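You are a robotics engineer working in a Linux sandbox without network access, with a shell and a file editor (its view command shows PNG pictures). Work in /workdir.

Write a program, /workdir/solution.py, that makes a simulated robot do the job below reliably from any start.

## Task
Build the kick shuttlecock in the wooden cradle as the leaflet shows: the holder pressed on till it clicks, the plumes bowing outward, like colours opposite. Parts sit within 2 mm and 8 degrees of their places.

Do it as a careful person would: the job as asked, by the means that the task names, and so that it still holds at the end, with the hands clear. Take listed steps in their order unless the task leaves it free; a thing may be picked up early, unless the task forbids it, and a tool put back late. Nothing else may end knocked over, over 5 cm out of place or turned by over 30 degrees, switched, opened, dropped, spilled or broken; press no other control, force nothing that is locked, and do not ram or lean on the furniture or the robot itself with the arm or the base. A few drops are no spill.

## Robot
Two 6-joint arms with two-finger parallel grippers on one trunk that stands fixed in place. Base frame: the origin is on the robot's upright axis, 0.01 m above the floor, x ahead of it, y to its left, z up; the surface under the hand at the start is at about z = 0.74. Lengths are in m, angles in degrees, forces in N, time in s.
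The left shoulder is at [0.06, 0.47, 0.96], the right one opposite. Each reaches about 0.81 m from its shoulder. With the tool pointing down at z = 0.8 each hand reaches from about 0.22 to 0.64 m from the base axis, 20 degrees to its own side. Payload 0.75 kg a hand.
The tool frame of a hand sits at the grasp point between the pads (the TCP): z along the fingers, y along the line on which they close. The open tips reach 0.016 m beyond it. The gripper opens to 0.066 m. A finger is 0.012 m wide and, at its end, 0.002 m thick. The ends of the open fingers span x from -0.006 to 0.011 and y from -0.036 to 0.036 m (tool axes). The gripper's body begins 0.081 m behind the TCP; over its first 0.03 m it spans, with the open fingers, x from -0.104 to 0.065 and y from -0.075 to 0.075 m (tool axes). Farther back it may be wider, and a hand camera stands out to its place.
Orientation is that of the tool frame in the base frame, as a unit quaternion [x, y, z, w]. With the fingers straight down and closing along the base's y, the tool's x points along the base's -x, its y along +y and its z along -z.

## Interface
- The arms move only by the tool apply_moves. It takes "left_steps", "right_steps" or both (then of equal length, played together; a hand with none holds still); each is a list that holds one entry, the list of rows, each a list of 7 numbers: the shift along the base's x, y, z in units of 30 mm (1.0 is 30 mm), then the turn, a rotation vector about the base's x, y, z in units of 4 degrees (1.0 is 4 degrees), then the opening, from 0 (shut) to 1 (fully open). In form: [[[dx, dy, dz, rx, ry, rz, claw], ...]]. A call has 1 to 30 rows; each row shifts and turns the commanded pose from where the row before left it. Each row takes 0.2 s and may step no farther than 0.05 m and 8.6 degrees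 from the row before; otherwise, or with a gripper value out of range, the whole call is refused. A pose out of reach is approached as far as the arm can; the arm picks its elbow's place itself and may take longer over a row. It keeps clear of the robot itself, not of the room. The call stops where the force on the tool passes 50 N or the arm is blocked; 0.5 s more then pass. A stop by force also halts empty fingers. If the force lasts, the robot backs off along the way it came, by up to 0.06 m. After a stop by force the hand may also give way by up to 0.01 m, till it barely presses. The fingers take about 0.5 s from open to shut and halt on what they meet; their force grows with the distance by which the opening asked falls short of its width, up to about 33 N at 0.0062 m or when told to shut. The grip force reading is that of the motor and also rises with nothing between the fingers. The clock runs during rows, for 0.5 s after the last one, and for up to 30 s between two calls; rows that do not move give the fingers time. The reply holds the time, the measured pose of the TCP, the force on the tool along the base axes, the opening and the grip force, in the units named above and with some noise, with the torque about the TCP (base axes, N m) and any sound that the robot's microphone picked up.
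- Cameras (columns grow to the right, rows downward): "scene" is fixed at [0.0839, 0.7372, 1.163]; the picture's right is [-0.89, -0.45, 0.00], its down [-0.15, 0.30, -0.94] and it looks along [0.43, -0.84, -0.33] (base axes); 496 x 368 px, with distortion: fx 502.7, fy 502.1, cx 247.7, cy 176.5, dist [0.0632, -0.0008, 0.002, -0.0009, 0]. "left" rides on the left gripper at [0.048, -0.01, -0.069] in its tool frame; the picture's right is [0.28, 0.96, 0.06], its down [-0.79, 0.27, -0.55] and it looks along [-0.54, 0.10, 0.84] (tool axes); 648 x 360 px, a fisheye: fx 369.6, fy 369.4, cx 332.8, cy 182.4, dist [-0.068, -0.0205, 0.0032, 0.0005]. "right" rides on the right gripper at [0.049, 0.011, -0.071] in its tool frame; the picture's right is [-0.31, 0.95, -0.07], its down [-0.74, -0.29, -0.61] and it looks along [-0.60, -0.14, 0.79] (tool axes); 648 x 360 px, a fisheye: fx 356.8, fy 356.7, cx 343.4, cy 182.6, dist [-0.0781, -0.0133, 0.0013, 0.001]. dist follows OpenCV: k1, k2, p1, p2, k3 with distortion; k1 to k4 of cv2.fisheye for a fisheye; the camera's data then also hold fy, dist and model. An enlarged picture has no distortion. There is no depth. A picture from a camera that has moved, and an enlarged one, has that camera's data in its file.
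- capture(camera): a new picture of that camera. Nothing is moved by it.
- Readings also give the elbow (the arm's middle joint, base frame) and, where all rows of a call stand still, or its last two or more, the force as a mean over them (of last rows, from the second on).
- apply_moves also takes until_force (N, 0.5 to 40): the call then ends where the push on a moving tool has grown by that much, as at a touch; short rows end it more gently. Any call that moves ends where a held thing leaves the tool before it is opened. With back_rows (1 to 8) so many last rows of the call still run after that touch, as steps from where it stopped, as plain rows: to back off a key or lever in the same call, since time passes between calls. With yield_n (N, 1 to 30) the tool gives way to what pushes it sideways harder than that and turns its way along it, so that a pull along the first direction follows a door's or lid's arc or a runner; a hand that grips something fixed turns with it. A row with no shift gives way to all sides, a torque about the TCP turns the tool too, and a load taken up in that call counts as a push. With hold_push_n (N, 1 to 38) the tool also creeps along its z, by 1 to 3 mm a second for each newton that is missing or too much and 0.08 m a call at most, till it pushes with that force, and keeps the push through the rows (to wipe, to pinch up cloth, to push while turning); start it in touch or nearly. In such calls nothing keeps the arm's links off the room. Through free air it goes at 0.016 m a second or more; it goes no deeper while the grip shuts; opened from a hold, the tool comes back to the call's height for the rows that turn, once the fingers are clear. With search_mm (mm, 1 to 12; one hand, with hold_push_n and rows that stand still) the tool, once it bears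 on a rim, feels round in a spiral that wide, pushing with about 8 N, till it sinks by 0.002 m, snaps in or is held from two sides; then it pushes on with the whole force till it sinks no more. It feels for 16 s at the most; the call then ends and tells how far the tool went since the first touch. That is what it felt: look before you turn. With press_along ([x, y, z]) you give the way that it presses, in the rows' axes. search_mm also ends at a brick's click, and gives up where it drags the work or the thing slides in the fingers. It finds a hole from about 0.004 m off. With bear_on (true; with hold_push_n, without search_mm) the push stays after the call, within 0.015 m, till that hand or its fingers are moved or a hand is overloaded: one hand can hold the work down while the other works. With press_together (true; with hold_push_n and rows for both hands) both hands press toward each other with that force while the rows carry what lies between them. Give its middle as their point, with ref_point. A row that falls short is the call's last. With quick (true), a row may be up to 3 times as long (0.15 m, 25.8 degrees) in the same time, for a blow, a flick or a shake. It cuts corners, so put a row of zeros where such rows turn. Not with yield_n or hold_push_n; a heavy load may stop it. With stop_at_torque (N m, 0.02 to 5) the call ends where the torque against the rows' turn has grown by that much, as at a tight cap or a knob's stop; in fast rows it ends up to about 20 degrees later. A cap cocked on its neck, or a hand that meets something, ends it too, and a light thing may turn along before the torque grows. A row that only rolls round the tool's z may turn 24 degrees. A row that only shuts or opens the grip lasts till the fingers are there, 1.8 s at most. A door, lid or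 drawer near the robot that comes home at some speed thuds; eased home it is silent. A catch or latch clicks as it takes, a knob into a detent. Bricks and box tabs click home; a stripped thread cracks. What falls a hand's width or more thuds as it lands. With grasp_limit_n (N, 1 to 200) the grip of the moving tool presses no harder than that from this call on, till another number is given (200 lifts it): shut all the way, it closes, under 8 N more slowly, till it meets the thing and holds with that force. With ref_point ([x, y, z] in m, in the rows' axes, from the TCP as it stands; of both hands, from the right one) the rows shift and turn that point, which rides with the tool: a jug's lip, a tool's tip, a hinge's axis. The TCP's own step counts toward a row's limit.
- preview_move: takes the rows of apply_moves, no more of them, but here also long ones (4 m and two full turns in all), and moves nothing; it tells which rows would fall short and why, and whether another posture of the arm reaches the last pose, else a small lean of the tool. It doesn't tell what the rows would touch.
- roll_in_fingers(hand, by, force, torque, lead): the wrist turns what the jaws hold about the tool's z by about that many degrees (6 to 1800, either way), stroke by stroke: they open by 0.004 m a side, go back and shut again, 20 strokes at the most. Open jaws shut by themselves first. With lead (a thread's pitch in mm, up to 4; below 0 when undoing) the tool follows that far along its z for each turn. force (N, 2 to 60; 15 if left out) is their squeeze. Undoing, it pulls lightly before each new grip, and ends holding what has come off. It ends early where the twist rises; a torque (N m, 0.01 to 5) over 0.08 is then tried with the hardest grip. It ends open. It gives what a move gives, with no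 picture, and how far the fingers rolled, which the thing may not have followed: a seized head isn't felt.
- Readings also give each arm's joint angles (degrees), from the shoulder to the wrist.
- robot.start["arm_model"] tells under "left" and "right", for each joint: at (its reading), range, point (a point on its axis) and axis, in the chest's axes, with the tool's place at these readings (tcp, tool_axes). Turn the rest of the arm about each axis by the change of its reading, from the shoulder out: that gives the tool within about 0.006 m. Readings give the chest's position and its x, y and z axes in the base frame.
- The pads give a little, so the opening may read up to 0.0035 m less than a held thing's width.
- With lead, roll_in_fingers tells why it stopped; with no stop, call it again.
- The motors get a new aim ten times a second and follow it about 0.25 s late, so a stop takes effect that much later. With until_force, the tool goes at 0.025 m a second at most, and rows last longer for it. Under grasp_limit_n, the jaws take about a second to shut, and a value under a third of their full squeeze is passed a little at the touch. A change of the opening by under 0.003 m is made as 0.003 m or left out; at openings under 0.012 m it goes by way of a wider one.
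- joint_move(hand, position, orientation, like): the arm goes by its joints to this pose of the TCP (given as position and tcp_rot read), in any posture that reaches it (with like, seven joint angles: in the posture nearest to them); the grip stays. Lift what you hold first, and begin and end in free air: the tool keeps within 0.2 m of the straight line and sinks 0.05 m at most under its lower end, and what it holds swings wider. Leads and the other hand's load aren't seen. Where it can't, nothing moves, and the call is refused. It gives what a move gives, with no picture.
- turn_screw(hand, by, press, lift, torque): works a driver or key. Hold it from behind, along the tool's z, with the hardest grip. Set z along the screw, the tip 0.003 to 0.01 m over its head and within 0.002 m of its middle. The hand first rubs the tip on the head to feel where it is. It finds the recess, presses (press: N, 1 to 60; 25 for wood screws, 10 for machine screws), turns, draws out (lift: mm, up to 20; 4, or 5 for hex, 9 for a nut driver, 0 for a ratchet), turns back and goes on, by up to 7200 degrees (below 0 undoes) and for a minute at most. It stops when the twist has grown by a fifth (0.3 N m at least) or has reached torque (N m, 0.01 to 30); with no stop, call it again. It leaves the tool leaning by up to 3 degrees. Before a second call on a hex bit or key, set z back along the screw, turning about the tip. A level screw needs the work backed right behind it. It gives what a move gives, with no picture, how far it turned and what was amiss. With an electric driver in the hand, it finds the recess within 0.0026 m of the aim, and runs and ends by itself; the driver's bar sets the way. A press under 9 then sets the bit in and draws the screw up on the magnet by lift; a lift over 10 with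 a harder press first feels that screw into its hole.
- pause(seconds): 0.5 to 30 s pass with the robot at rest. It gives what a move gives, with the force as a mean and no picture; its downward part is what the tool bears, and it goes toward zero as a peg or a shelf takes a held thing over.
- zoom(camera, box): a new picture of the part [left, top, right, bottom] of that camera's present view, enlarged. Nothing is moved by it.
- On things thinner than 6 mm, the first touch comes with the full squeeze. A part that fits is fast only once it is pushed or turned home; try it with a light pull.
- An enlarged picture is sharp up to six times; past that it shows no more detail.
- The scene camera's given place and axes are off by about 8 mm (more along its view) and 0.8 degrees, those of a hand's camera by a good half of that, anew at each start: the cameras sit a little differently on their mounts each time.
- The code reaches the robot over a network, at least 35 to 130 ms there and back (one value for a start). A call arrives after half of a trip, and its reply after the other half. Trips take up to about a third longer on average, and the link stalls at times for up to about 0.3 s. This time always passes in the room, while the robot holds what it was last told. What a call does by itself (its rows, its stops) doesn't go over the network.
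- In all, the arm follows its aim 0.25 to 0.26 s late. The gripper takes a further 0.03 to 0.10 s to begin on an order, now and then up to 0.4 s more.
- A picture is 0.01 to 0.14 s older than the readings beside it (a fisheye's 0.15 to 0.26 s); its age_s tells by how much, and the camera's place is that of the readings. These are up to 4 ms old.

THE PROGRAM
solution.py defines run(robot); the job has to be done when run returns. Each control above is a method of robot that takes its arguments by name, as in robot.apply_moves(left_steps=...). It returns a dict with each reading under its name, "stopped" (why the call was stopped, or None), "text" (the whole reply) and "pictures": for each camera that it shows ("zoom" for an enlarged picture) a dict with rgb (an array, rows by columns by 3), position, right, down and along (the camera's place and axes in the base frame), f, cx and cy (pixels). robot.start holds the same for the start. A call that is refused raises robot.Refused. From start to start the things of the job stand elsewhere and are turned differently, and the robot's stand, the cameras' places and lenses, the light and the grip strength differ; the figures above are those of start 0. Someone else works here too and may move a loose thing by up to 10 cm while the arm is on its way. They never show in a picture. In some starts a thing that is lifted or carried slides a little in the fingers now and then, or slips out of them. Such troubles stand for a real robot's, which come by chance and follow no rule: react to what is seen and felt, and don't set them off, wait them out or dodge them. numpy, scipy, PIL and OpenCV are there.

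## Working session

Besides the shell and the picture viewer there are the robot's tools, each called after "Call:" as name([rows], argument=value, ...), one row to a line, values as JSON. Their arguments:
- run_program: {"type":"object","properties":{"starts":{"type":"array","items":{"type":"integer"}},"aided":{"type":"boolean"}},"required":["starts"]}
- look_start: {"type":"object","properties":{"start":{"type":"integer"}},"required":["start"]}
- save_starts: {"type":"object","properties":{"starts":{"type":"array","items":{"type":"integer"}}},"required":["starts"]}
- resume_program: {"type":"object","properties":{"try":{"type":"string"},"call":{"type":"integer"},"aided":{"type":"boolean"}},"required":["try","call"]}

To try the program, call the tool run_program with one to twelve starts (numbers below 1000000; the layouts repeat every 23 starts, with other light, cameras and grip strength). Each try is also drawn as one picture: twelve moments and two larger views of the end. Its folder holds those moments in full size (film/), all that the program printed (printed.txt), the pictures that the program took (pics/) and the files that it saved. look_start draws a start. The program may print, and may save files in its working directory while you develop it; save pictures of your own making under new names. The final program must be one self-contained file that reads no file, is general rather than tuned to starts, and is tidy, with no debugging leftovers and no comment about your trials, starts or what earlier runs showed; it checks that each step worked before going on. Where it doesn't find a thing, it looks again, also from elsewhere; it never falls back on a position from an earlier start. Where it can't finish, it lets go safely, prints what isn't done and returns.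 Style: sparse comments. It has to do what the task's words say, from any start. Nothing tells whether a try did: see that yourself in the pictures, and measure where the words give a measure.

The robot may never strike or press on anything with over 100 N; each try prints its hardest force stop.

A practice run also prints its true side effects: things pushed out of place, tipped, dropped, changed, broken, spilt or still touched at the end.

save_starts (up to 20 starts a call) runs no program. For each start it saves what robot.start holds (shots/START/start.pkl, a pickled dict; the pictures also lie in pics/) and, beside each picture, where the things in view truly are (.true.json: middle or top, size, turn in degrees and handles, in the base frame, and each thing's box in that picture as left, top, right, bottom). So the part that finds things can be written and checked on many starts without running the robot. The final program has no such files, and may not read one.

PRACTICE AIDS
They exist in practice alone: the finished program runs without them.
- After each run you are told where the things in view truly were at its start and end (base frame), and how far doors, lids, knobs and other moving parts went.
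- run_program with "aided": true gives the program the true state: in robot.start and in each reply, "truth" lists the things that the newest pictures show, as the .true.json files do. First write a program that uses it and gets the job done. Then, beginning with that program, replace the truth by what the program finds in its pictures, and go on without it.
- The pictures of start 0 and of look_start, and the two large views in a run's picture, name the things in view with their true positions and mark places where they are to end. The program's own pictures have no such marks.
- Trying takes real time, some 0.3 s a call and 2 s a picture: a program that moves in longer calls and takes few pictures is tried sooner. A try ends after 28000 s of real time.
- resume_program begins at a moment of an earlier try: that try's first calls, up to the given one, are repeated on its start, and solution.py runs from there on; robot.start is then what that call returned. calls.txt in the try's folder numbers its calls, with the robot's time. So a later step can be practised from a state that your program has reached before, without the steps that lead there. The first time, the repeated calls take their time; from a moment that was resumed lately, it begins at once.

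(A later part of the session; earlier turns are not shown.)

Call:
run_program(starts=[120,121,122,123,124,126,129,130,131,132])

```text
start 120: the program ran to its end; ended at 1802 s after 931 calls; force stops 0; side effects: none; picture: runs/067_start120/film.png
truly, at the start (base frame, m): rubber foot middle [0.573, 0.013, 0.762], turned -77.0 degrees; steel washer middle [0.447, 0.185, 0.768], turned -91.0 degrees; red disc middle [0.521, 0.169, 0.768], turned 78.0 degrees; yellow disc middle [0.374, 0.2, 0.768], turned 101.0 degrees; pink plume middle [0.311, 0.007, 0.753], turned -60.0 degrees; green plume middle [0.672, 0.116, 0.753], turned -153.0 degrees; pink plume middle [0.405, 0.019, 0.76], turned -120.0 degrees; green plume middle [0.536, -0.147, 0.753], turned -91.0 degrees; feather holder middle [0.287, -0.105, 0.761], turned -130.0 degrees; feather block middle [0.473, -0.062, 0.759], turned -95.0 degrees; peg board middle [0.453, 0.183, 0.76], turned -102.0 degrees; tension disc middle [0.525, 0.304, 0.767], turned 66.0 degrees
truly, at the end (base frame, m): rubber foot middle [0.472, 0.052, 0.774], turned -48.0 degrees; steel washer middle [0.472, 0.052, 0.772], turned -62.0 degrees; red disc middle [0.472, 0.052, 0.774], turned -115.0 degrees; yellow disc middle [0.473, 0.052, 0.777], turned 165.0 degrees; pink plume middle [0.475, 0.085, 0.855], turned 86.0 degrees; green plume middle [0.505, 0.046, 0.855], turned -4.0 degrees; pink plume middle [0.47, 0.02, 0.855], turned -94.0 degrees; green plume middle [0.44, 0.059, 0.855], turned 176.0 degrees; feather holder middle [0.472, 0.052, 0.792], turned -94.0 degrees; folded red t-shirt middle [0.541, -0.353, 0.779], turned -93.0 degrees; tension disc middle [0.551, 0.361, 0.767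], turned 66.0 degrees; folded red t-shirt middle [0.545, -0.35, 0.758], turned -96.0 degrees; tension disc middle [0.525, 0.304, 0.767], turned 66.0 degrees; brass pillar middle [0.613, 0.333, 0.772], turned 66.0 degrees; tension buffer middle [0.588, 0.276, 0.762], turned 66.0 degrees
Trouble: the red disc is not in its place
Trouble: the red disc is not in its place
The shuttlecock is built.

start 121: the program ran to its end; ended at 1393 s after 664 calls; force stops 0; side effects: none; picture: runs/067_start121/film.png
truly, at the start (base frame, m): rubber foot middle [0.318, 0.059, 0.754], turned 139.0 degrees; steel washer middle [0.458, 0.16, 0.76], turned 122.0 degrees; red disc middle [0.531, 0.183, 0.761], turned -56.0 degrees; yellow disc middle [0.386, 0.137, 0.761], turned 124.0 degrees; pink plume middle [0.605, 0.046, 0.745], turned -23.0 degrees; green plume middle [0.69, 0.092, 0.745], turned -175.0 degrees; pink plume middle [0.494, -0.16, 0.745], turned -118.0 degrees; green plume middle [0.459, -0.031, 0.745], turned 120.0 degrees; feather holder middle [0.318, -0.038, 0.754], turned 9.0 degrees; peg board middle [0.464, 0.162, 0.753], turned -73.0 degrees; tension disc middle [0.504, 0.272, 0.761], turned 112.0 degrees; feather block middle [0.527, -0.087, 0.752], turned -79.0 degrees; tension disc middle [0.479, 0.335, 0.761], turned 112.0 degrees; tension buffer middle [0.572, 0.3, 0.755], turned 112.0 degrees; brass pillar middle [0.547, 0.362, 0.763], turned 112.0 degrees; parts board middle [0.565, 0.333, 0.753], turned -68.0 degrees
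truly, at the end (base frame, m): rubber foot middle [0.499, 0.038, 0.767], turned -145.0 degrees; steel washer middle [0.499, 0.037, 0.764], turned 169.0 degrees; red disc middle [0.499, 0.037, 0.767], turned -11.0 degrees; yellow disc middle [0.499, 0.038, 0.77], turned -161.0 degrees; pink plume middle [0.502, 0.004, 0.849], turned -78.0 degrees; green plume middle [0.531, 0.048, 0.849], turned 12.0 degrees; pink plume middle [0.489, 0.069, 0.849], turned 101.0 degrees; green plume middle [0.467, 0.032, 0.849], turned -168.0 degrees; feather holder middle [0.499, 0.038, 0.785], turned 102.0 degrees; tension disc middle [0.479, 0.335, 0.761], turned 112.0 degrees; brass pillar middle [0.547, 0.362, 0.763], turned 112.0 degrees; tension disc middle [0.504, 0.272, 0.761], turned 112.0 degrees; brass thumb nut middle [0.622, 0.389, 0.757], turned 112.0 degrees; parts board middle [0.565, 0.333, 0.753], turned -68.0 degrees; thread guide middle [0.646, 0.329, 0.78], turned 112.0 degrees; tension buffer middle [0.572, 0.3, 0.755], turned 112.0 degrees
Trouble: the feather holder is not where it was expected
The shuttlecock is built.

start 122: the program ran to its end; ended at 1330 s after 713 calls; force stops 0; side effects: none; picture: runs/067_start122/film.png
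truly, at the start (base frame, m): rubber foot middle [0.348, 0.098, 0.757], turned -158.0 degrees; steel washer middle [0.513, 0.04, 0.763], turned -115.0 degrees; red disc middle [0.583, 0.037, 0.763], turned -59.0 degrees; yellow disc middle [0.442, 0.041, 0.763], turned 89.0 degrees; pink plume middle [0.591, -0.083, 0.747], turned 138.0 degrees; green plume middle [0.417, -0.16, 0.749], turned 54.0 degrees; pink plume middle [0.382, -0.03, 0.749], turned -103.0 degrees; green plume middle [0.603, -0.133, 0.746], turned 31.0 degrees; feather holder middle [0.282, -0.084, 0.757], turned -143.0 degrees; feather block middle [0.497, -0.231, 0.755], turned -101.0 degrees; tension disc middle [0.526, 0.155, 0.763], turned 100.0 degrees; tension disc middle [0.515, 0.214, 0.763], turned 100.0 degrees; peg board middle [0.518, 0.039, 0.756], turned -91.0 degrees; brass pillar middle [0.58, 0.226, 0.768], turned 100.0 degrees; tension buffer middle [0.591, 0.166, 0.758], turned 100.0 degrees; parts board middle [0.59, 0.197, 0.756], turned -80.0 degrees
truly, at the end (base frame, m): rubber foot middle [0.475, -0.084, 0.769], turned 156.0 degrees; red disc middle [0.475, -0.084, 0.769], turned -59.0 degrees; yellow disc middle [0.475, -0.084, 0.772], turned 103.0 degrees; pink plume middle [0.477, -0.115, 0.845], turned -93.0 degrees; green plume middle [0.506, -0.082, 0.845], turned -3.0 degrees; pink plume middle [0.474, -0.054, 0.845], turned 87.0 degrees; green plume middle [0.445, -0.08, 0.845], turned 177.0 degrees; feather holder middle [0.475, -0.084, 0.786], turned -93.0 degrees; folded red t-shirt middle [0.553, -0.49, 0.775], turned -92.0 degrees; folded red t-shirt middle [0.556, -0.486, 0.754], turned -95.0 degrees; feather block middle [0.497, -0.231, 0.755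], turned -101.0 degrees
The shuttlecock is built.

start 123: the program ran to its end; ended at 1969 s after 840 calls; force stops 1, the hardest at 50 N; side effects: kick feather on the floor; picture: runs/067_start123/film.png
truly, at the start (base frame, m): rubber foot middle [0.406, 0.32, 0.759], turned 67.0 degrees; steel washer middle [0.428, 0.228, 0.765], turned -50.0 degrees; red disc middle [0.494, 0.254, 0.766], turned 96.0 degrees; yellow disc middle [0.36, 0.202, 0.766], turned 117.0 degrees; pink plume middle [0.484, -0.082, 0.739], turned 75.0 degrees; green plume middle [0.322, -0.048, 0.749], turned 177.0 degrees; pink plume middle [0.631, 0.135, 0.751], turned 129.0 degrees; green plume middle [0.59, 0.089, 0.751], turned -77.0 degrees; feather holder middle [0.319, 0.086, 0.759], turned -37.0 degrees; feather block middle [0.508, 0.007, 0.776], turned -91.0 degrees; peg board middle [0.432, 0.23, 0.758], turned -69.0 degrees; tension disc middle [0.61, 0.373, 0.765], turned 126.0 degrees; folded red t-shirt middle [0.593, -0.279, 0.777], turned -90.0 degrees; folded red t-shirt middle [0.596, -0.275, 0.756], turned -93.0 degrees; tension disc middle [0.645, 0.323, 0.765], turned 126.0 degrees; brass pillar middle [0.664, 0.412, 0.769], turned 126.0 degrees
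truly, at the end (base frame, m): rubber foot middle [0.5, 0.122, 0.771], turned 173.0 degrees; steel washer middle [0.5, 0.123, 0.769], turned 31.0 degrees; red disc middle [0.5, 0.122, 0.771], turned 96.0 degrees; yellow disc middle [0.5, 0.123, 0.774], turned 87.0 degrees; pink plume middle [0.606, -0.109, -0.002], turned -176.0 degrees; green plume middle [0.322, -0.048, 0.749], turned 177.0 degrees; pink plume middle [0.497, 0.154, 0.849], turned 89.0 degrees; green plume middle [0.59, 0.089, 0.751], turned -77.0 degrees; feather holder middle [0.5, 0.122, 0.789], turned -91.0 degrees; tension disc middle [0.61, 0.373, 0.765], turned 126.0 degrees; folded red t-shirt middle [0.593, -0.279, 0.777], turned -90.0 degrees; peg board middle [0.433, 0.231, 0.758], turned -69.0 degrees; brass pillar middle [0.664, 0.412, 0.769], turned 126.0 degrees
Trouble: the right arm was stopped: stopped in row 1 (right hand): the force on the tool passed its limit at 50 N (the readings are from after the stop); the commanded pose is now the measured one
Trouble: the pink plume is not to be seen
Trouble: the pink plume is not to be seen
Trouble: the pink plume is not to be seen
Trouble: the pink plume is not to be seen
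Trouble: the pink plume is not to be seen
Trouble: the pink plume is not to be seen
Trouble: the pink plume is not to be seen
Trouble: the pink plume is not to be seen
Trouble: the pink plume is not to be seen
Not done: pink plume, green plume, green plume

start 124: the program ran to its end; ended at 1420 s after 714 calls; force stops 0; side effects: none; picture: runs/067_start124/film.png
truly, at the start (base frame, m): 
truly, at the end (base frame, m): rubber foot middle [0.481, 0.019, 0.782], turned 40.0 degrees; steel washer middle [0.481, 0.019, 0.78], turned -10.0 degrees; red disc middle [0.481, 0.019, 0.782], turned -1.0 degrees; yellow disc middle [0.481, 0.019, 0.785], turned 179.0 degrees; pink plume middle [0.477, -0.012, 0.859], turned -90.0 degrees; green plume middle [0.512, 0.02, 0.859], turned 0.0 degrees; pink plume middle [0.483, 0.05, 0.859], turned 90.0 degrees; green plume middle [0.45, 0.023, 0.859], turned -180.0 degrees; feather holder middle [0.481, 0.019, 0.799], turned 0.0 degrees; folded red t-shirt middle [0.564, -0.384, 0.788], turned -91.0 degrees; folded red t-shirt middle [0.567, -0.38, 0.767], turned -94.0 degrees; tension disc middle [0.543, 0.263, 0.776], turned 115.0 degrees; brass pillar middle [0.603, 0.292, 0.779], turned 115.0 degrees
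The shuttlecock is built.

start 126: the simulator could not run this start; take another

start 129: the program ran to its end; ended at 1331 s after 682 calls; force stops 0; side effects: none; picture: runs/067_start129/film.png
truly, at the start (base frame, m): rubber foot middle [0.362, 0.102, 0.769], turned -118.0 degrees; steel washer middle [0.542, 0.053, 0.775], turned -82.0 degrees; red disc middle [0.47, 0.059, 0.776], turned 93.0 degrees; yellow disc middle [0.613, 0.042, 0.776], turned 73.0 degrees; pink plume middle [0.647, -0.213, 0.761], turned 115.0 degrees; green plume middle [0.423, -0.074, 0.761], turned -36.0 degrees; pink plume middle [0.434, -0.249, 0.761], turned 53.0 degrees; green plume middle [0.656, -0.102, 0.761], turned 91.0 degrees; feather holder middle [0.284, -0.216, 0.769], turned -138.0 degrees; feather block middle [0.501, -0.21, 0.767], turned -94.0 degrees; folded red t-shirt middle [0.558, -0.485, 0.787], turned -93.0 degrees; folded red t-shirt middle [0.561, -0.481, 0.766], turned -95.0 degrees; tension disc middle [0.534, 0.179, 0.777], turned 70.0 degrees; peg board middle [0.547, 0.051, 0.768], turned -97.0 degrees; tension disc middle [0.556, 0.241, 0.777], turned 70.0 degrees; tension buffer middle [0.601, 0.155, 0.77], turned 70.0 degrees
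truly, at the end (base frame, m): rubber foot middle [0.485, -0.079, 0.781], turned -87.0 degrees; steel washer middle [0.485, -0.079, 0.779], turned -34.0 degrees; red disc middle [0.485, -0.079, 0.781], turned 124.0 degrees; yellow disc middle [0.485, -0.079, 0.784], turned 69.0 degrees; pink plume middle [0.479, -0.11, 0.859], turned -94.0 degrees; green plume middle [0.516, -0.085, 0.859], turned -4.0 degrees; pink plume middle [0.486, -0.048, 0.859], turned 86.0 degrees; green plume middle [0.454, -0.073, 0.859], turned 176.0 degrees; feather holder middle [0.485, -0.079, 0.798], turned -4.0 degrees; folded red t-shirt middle [0.558, -0.485, 0.787], turned -93.0 degrees; folded red t-shirt middle [0.561, -0.481, 0.766], turned -95.0 degrees; tension disc middle [0.556, 0.241, 0.777], turned 70.0 degrees
The shuttlecock is built.

start 130: the program ran to its end; ended at 1246 s after 688 calls; force stops 0; side effects: none; picture: runs/067_start130/film.png
truly, at the start (base frame, m): rubber foot middle [0.322, -0.198, 0.764], turned 1.0 degrees; steel washer middle [0.483, -0.12, 0.771], turned 88.0 degrees; red disc middle [0.557, -0.106, 0.771], turned 92.0 degrees; yellow disc middle [0.408, -0.135, 0.771], turned -94.0 degrees; pink plume middle [0.39, 0.005, 0.755], turned 94.0 degrees; green plume middle [0.312, -0.33, 0.755], turned -49.0 degrees; pink plume middle [0.588, -0.199, 0.755], turned -140.0 degrees; green plume middle [0.589, -0.407, 0.755], turned -101.0 degrees; feather holder middle [0.532, -0.052, 0.764], turned -162.0 degrees; tension disc middle [0.554, 0.034, 0.771], turned 70.0 degrees; tension disc middle [0.576, 0.095, 0.771], turned 70.0 degrees; peg board middle [0.489, -0.119, 0.763], turned -79.0 degrees; tension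 buffer middle [0.621, 0.009, 0.765], turned 70.0 degrees; brass pillar middle [0.644, 0.071, 0.773], turned 70.0 degrees; parts board middle [0.637, 0.038, 0.763], turned -110.0 degrees; feather block middle [0.492, -0.312, 0.762], turned -78.0 degrees
truly, at the end (base frame, m): rubber foot middle [0.465, -0.224, 0.777], turned -10.0 degrees; red disc middle [0.465, -0.224, 0.777], turned 139.0 degrees; yellow disc middle [0.465, -0.224, 0.78], turned -110.0 degrees; pink plume middle [0.461, -0.257, 0.859], turned -89.0 degrees; green plume middle [0.432, -0.228, 0.859], turned -179.0 degrees; pink plume middle [0.467, -0.192, 0.859], turned 91.0 degrees; green plume middle [0.498, -0.224, 0.859], turned 1.0 degrees; feather holder middle [0.465, -0.224, 0.795], turned 91.0 degrees; thread spool middle [0.525, 0.597, 0.777], turned 41.0 degrees; feather block middle [0.492, -0.312, 0.762], turned -78.0 degrees; folded red t-shirt middle [0.562, -0.626, 0.781], turned -89.0 degrees; spool seat middle [0.572, 0.507, 0.756], turned 66.0 degrees; folded red t-shirt middle [0.565, -0.622, 0.761], turned -92.0 degrees
The shuttlecock is built.

start 131: the program ran to its end; ended at 1293 s after 672 calls; force stops 0; side effects: none; picture: runs/067_start131/film.png
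truly, at the start (base frame, m): rubber foot middle [0.443, -0.315, 0.769], turned -172.0 degrees; steel washer middle [0.481, 0.028, 0.775], turned -85.0 degrees; red disc middle [0.551, 0.01, 0.775], turned 96.0 degrees; yellow disc middle [0.411, 0.045, 0.775], turned 72.0 degrees; pink plume middle [0.281, -0.229, 0.76], turned 13.0 degrees; green plume middle [0.631, -0.279, 0.76], turned -73.0 degrees; pink plume middle [0.552, -0.128, 0.76], turned 157.0 degrees; green plume middle [0.415, -0.104, 0.76], turned -57.0 degrees; feather holder middle [0.305, -0.039, 0.769], turned 40.0 degrees; peg board middle [0.487, 0.026, 0.768], turned -104.0 degrees; feather block middle [0.474, -0.248, 0.767], turned -94.0 degrees; tension disc middle [0.594, 0.105, 0.774], turned 69.0 degrees; folded red t-shirt middle [0.5, -0.546, 0.787], turned -98.0 degrees; tension disc middle [0.616, 0.16, 0.774], turned 69.0 degrees; folded red t-shirt middle [0.504, -0.543, 0.766], turned -101.0 degrees; tension buffer middle [0.655, 0.081, 0.77], turned 69.0 degrees
truly, at the end (base frame, m): rubber foot middle [0.463, -0.136, 0.781], turned 175.0 degrees; steel washer middle [0.463, -0.135, 0.779], turned -39.0 degrees; red disc middle [0.463, -0.135, 0.781], turned 141.0 degrees; yellow disc middle [0.463, -0.136, 0.784], turned -22.0 degrees; pink plume middle [0.464, -0.104, 0.859], turned 81.0 degrees; green plume middle [0.432, -0.135, 0.859], turned 171.0 degrees; pink plume middle [0.458, -0.167, 0.859], turned -99.0 degrees; green plume middle [0.493, -0.145, 0.859], turned -9.0 degrees; feather holder middle [0.463, -0.136, 0.798], turned -9.0 degrees; folded red t-shirt middle [0.5, -0.546, 0.787], turned -98.0 degrees; folded red t-shirt middle [0.504, -0.543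, 0.766], turned -101.0 degrees; feather block middle [0.467, -0.243, 0.767], turned -92.0 degrees
The shuttlecock is built.

start 132: the program ran to its end; ended at 1265 s after 701 calls; force stops 0; side effects: none; picture: runs/067_start132/film.png
truly, at the start (base frame, m): rubber foot middle [0.47, 0.096, 0.773], turned -154.0 degrees; steel washer middle [0.445, -0.044, 0.779], turned 97.0 degrees; red disc middle [0.519, -0.051, 0.78], turned 79.0 degrees; yellow disc middle [0.371, -0.037, 0.78], turned 98.0 degrees; pink plume middle [0.332, -0.249, 0.77], turned -24.0 degrees; green plume middle [0.611, -0.098, 0.765], turned 170.0 degrees; pink plume middle [0.435, -0.166, 0.765], turned 10.0 degrees; green plume middle [0.631, -0.288, 0.763], turned 153.0 degrees; feather holder middle [0.417, -0.098, 0.773], turned 35.0 degrees; feather block middle [0.434, -0.278, 0.771], turned -90.0 degrees; peg board middle [0.452, -0.044, 0.772], turned -95.0 degrees; tension disc middle [0.562, 0.055, 0.779], turned 71.0 degrees; tension disc middle [0.582, 0.112, 0.779], turned 71.0 degrees; folded red t-shirt middle [0.515, -0.564, 0.791], turned -100.0 degrees; folded red t-shirt middle [0.518, -0.561, 0.77], turned -103.0 degrees; tension buffer middle [0.624, 0.034, 0.773], turned 71.0 degrees
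truly, at the end (base frame, m): rubber foot middle [0.492, -0.152, 0.786], turned 117.0 degrees; steel washer middle [0.492, -0.152, 0.784], turned 86.0 degrees; red disc middle [0.492, -0.151, 0.786], turned 37.0 degrees; yellow disc middle [0.492, -0.151, 0.789], turned 35.0 degrees; pink plume middle [0.494, -0.119, 0.867], turned 79.0 degrees; green plume middle [0.461, -0.142, 0.867], turned 169.0 degrees; pink plume middle [0.487, -0.184, 0.867], turned -101.0 degrees; green plume middle [0.523, -0.161, 0.867], turned -11.0 degrees; feather holder middle [0.492, -0.152, 0.804], turned -11.0 degrees; folded red t-shirt middle [0.515, -0.564, 0.791], turned -100.0 degrees; folded red t-shirt middle [0.518, -0.561, 0.77], turned -103.0 degrees; feather block middle [0.437, -0.28, 0.771], turned -89.0 degrees
The shuttlecock is built.
```

```bash
cd /workdir && ls runs/067_start123 runs/067_start126; cat runs/067_start126/printed.txt; ls runs/067_start126/pics | wc -l; tail -3 runs/067_start126/calls.txt; grep -n -i "stop" runs/067_start123/calls.txt | head; wc -l runs/067_start123/calls.txt; head -5 runs/067_start123/calls.txt | cut -c1-200
```

```text
runs/067_start123:
calls.txt
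film
film.png
pics
printed.txt
solution.py
0
840 runs/067_start123/calls.txt
1 4.9 s apply_moves
2 9.9 s apply_moves
3 10.0 s zoom
4 12.6 s apply_moves
5 12.6 s zoomls: cannot access 'runs/067_start126': No such file or directory
cat: runs/067_start126/printed.txt: No such file or directory
ls: cannot access 'runs/067_start126/pics': No such file or directory
tail: cannot open 'runs/067_start126/calls.txt' for reading: No such file or directory
```

View /workdir/runs/067_start123/film.png

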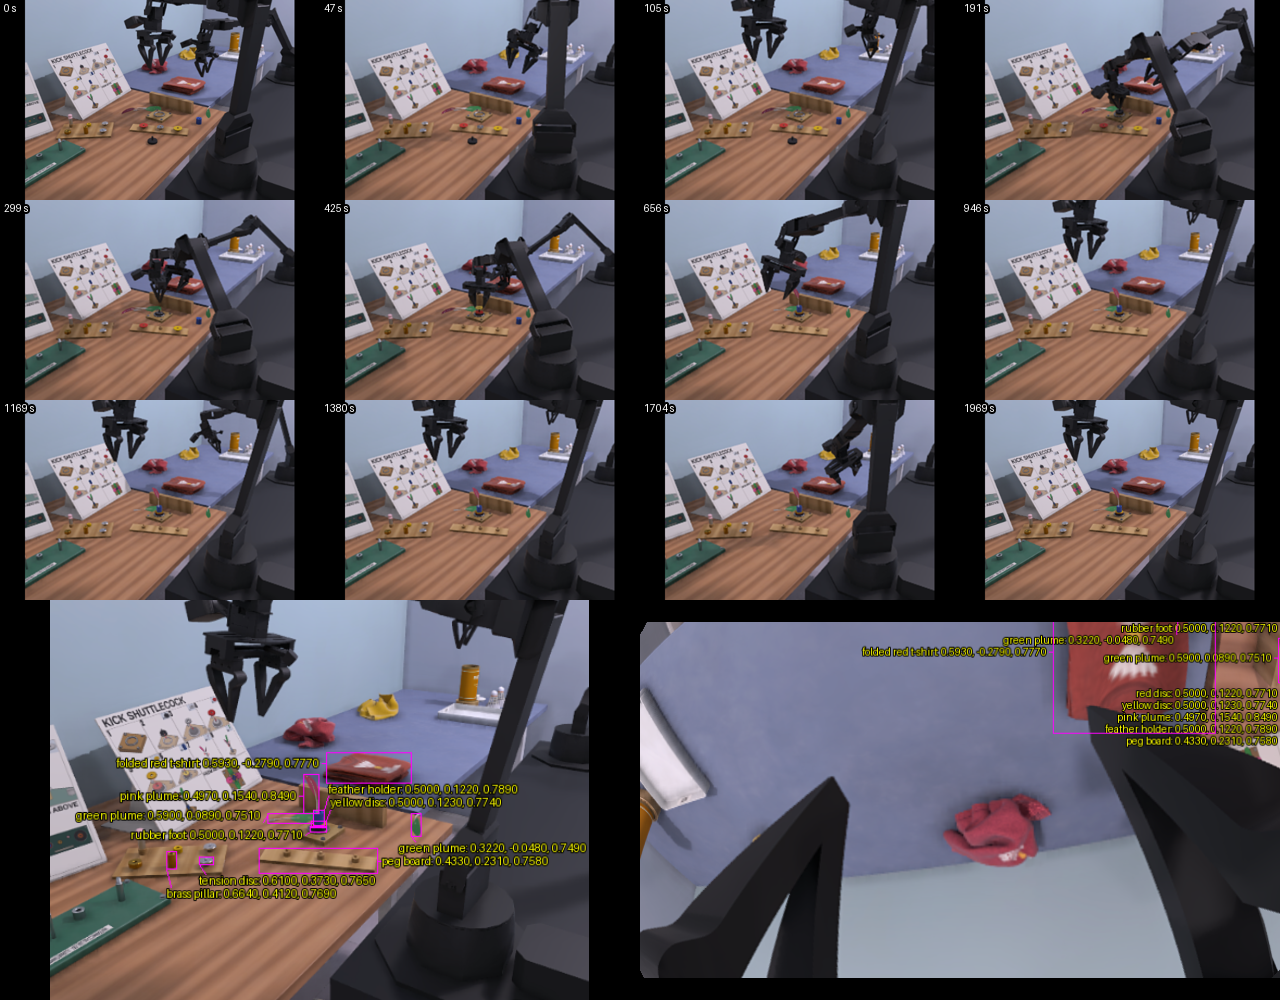

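```bash
cd /workdir; ls runs/067_start123/pics | grep -v json | wc -l; ls runs/067_start123/pics | grep -v json | head -40 | tr '\n' ' '
```

```text
364
000_left.png 000_right.png 000_scene.png 004_zoom.png 006_zoom.png 009_zoom.png 011_zoom.png 014_zoom.png 016_zoom.png 019_zoom.png 021_zoom.png 024_zoom.png 026_zoom.png 029_zoom.png 032_zoom.png 034_zoom.png 038_zoom.png 041_zoom.png 044_zoom.png 046_zoom.png 049_zoom.png 051_zoom.png 054_zoom.png 056_zoom.png 059_zoom.png 061_zoom.png 064_zoom.png 067_zoom.png 069_zoom.png 074_zoom.png 078_zoom.png 082_zoom.png 084_zoom.png 088_zoom.png 093_zoom.png 094_zoom.png 096_zoom.png 097_zoom.png 101_zoom.png 102_zoom.png # notes (dev only)
```

Call:
look_start(start=123)

```text
time: 0.0
left_position: [0.3605, 0.3513, 1.0761]
left_tcp_rot: [0.001, 1.0, 0.004, -0.011]
left_contact_force: [0.3, 0.1, 0.6]
left_torque: [0.03, 0.02, 0.03]
left_finger_gap: 0.0659
left_gripper_force: 0.0
left_joint angles: [21.6, -6.0, 0.0, 93.8, 0.0, 93.5, 21.4]
left_elbow: [0.0861, 0.4598, 1.2651]
right_position: [0.35, -0.0195, 0.9542]
right_tcp_rot: [-0.005, 1.0, -0.011, -0.007]
right_contact_force: [0.1, -0.7, -0.3]
right_torque: [0.0, 0.03, 0.01]
right_finger_gap: 0.0659
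right_gripper_force: 0.0
right_joint angles: [57.2, 40.7, 0.0, 48.2, 0.1, 92.5, 56.6]
right_elbow: [0.1899, -0.2679, 1.149]
chest position: [0.0001, 0.0001, 0.96]
chest axes: [[1.0, 0.0001, 0.0], [-0.0001, 1.0, 0.0], [0.0, 0.0, 1.0]]
pictures: runs/068_start123/pics/000_scene.png, runs/068_start123/pics/000_right.png, runs/068_start123/pics/000_left.png
```

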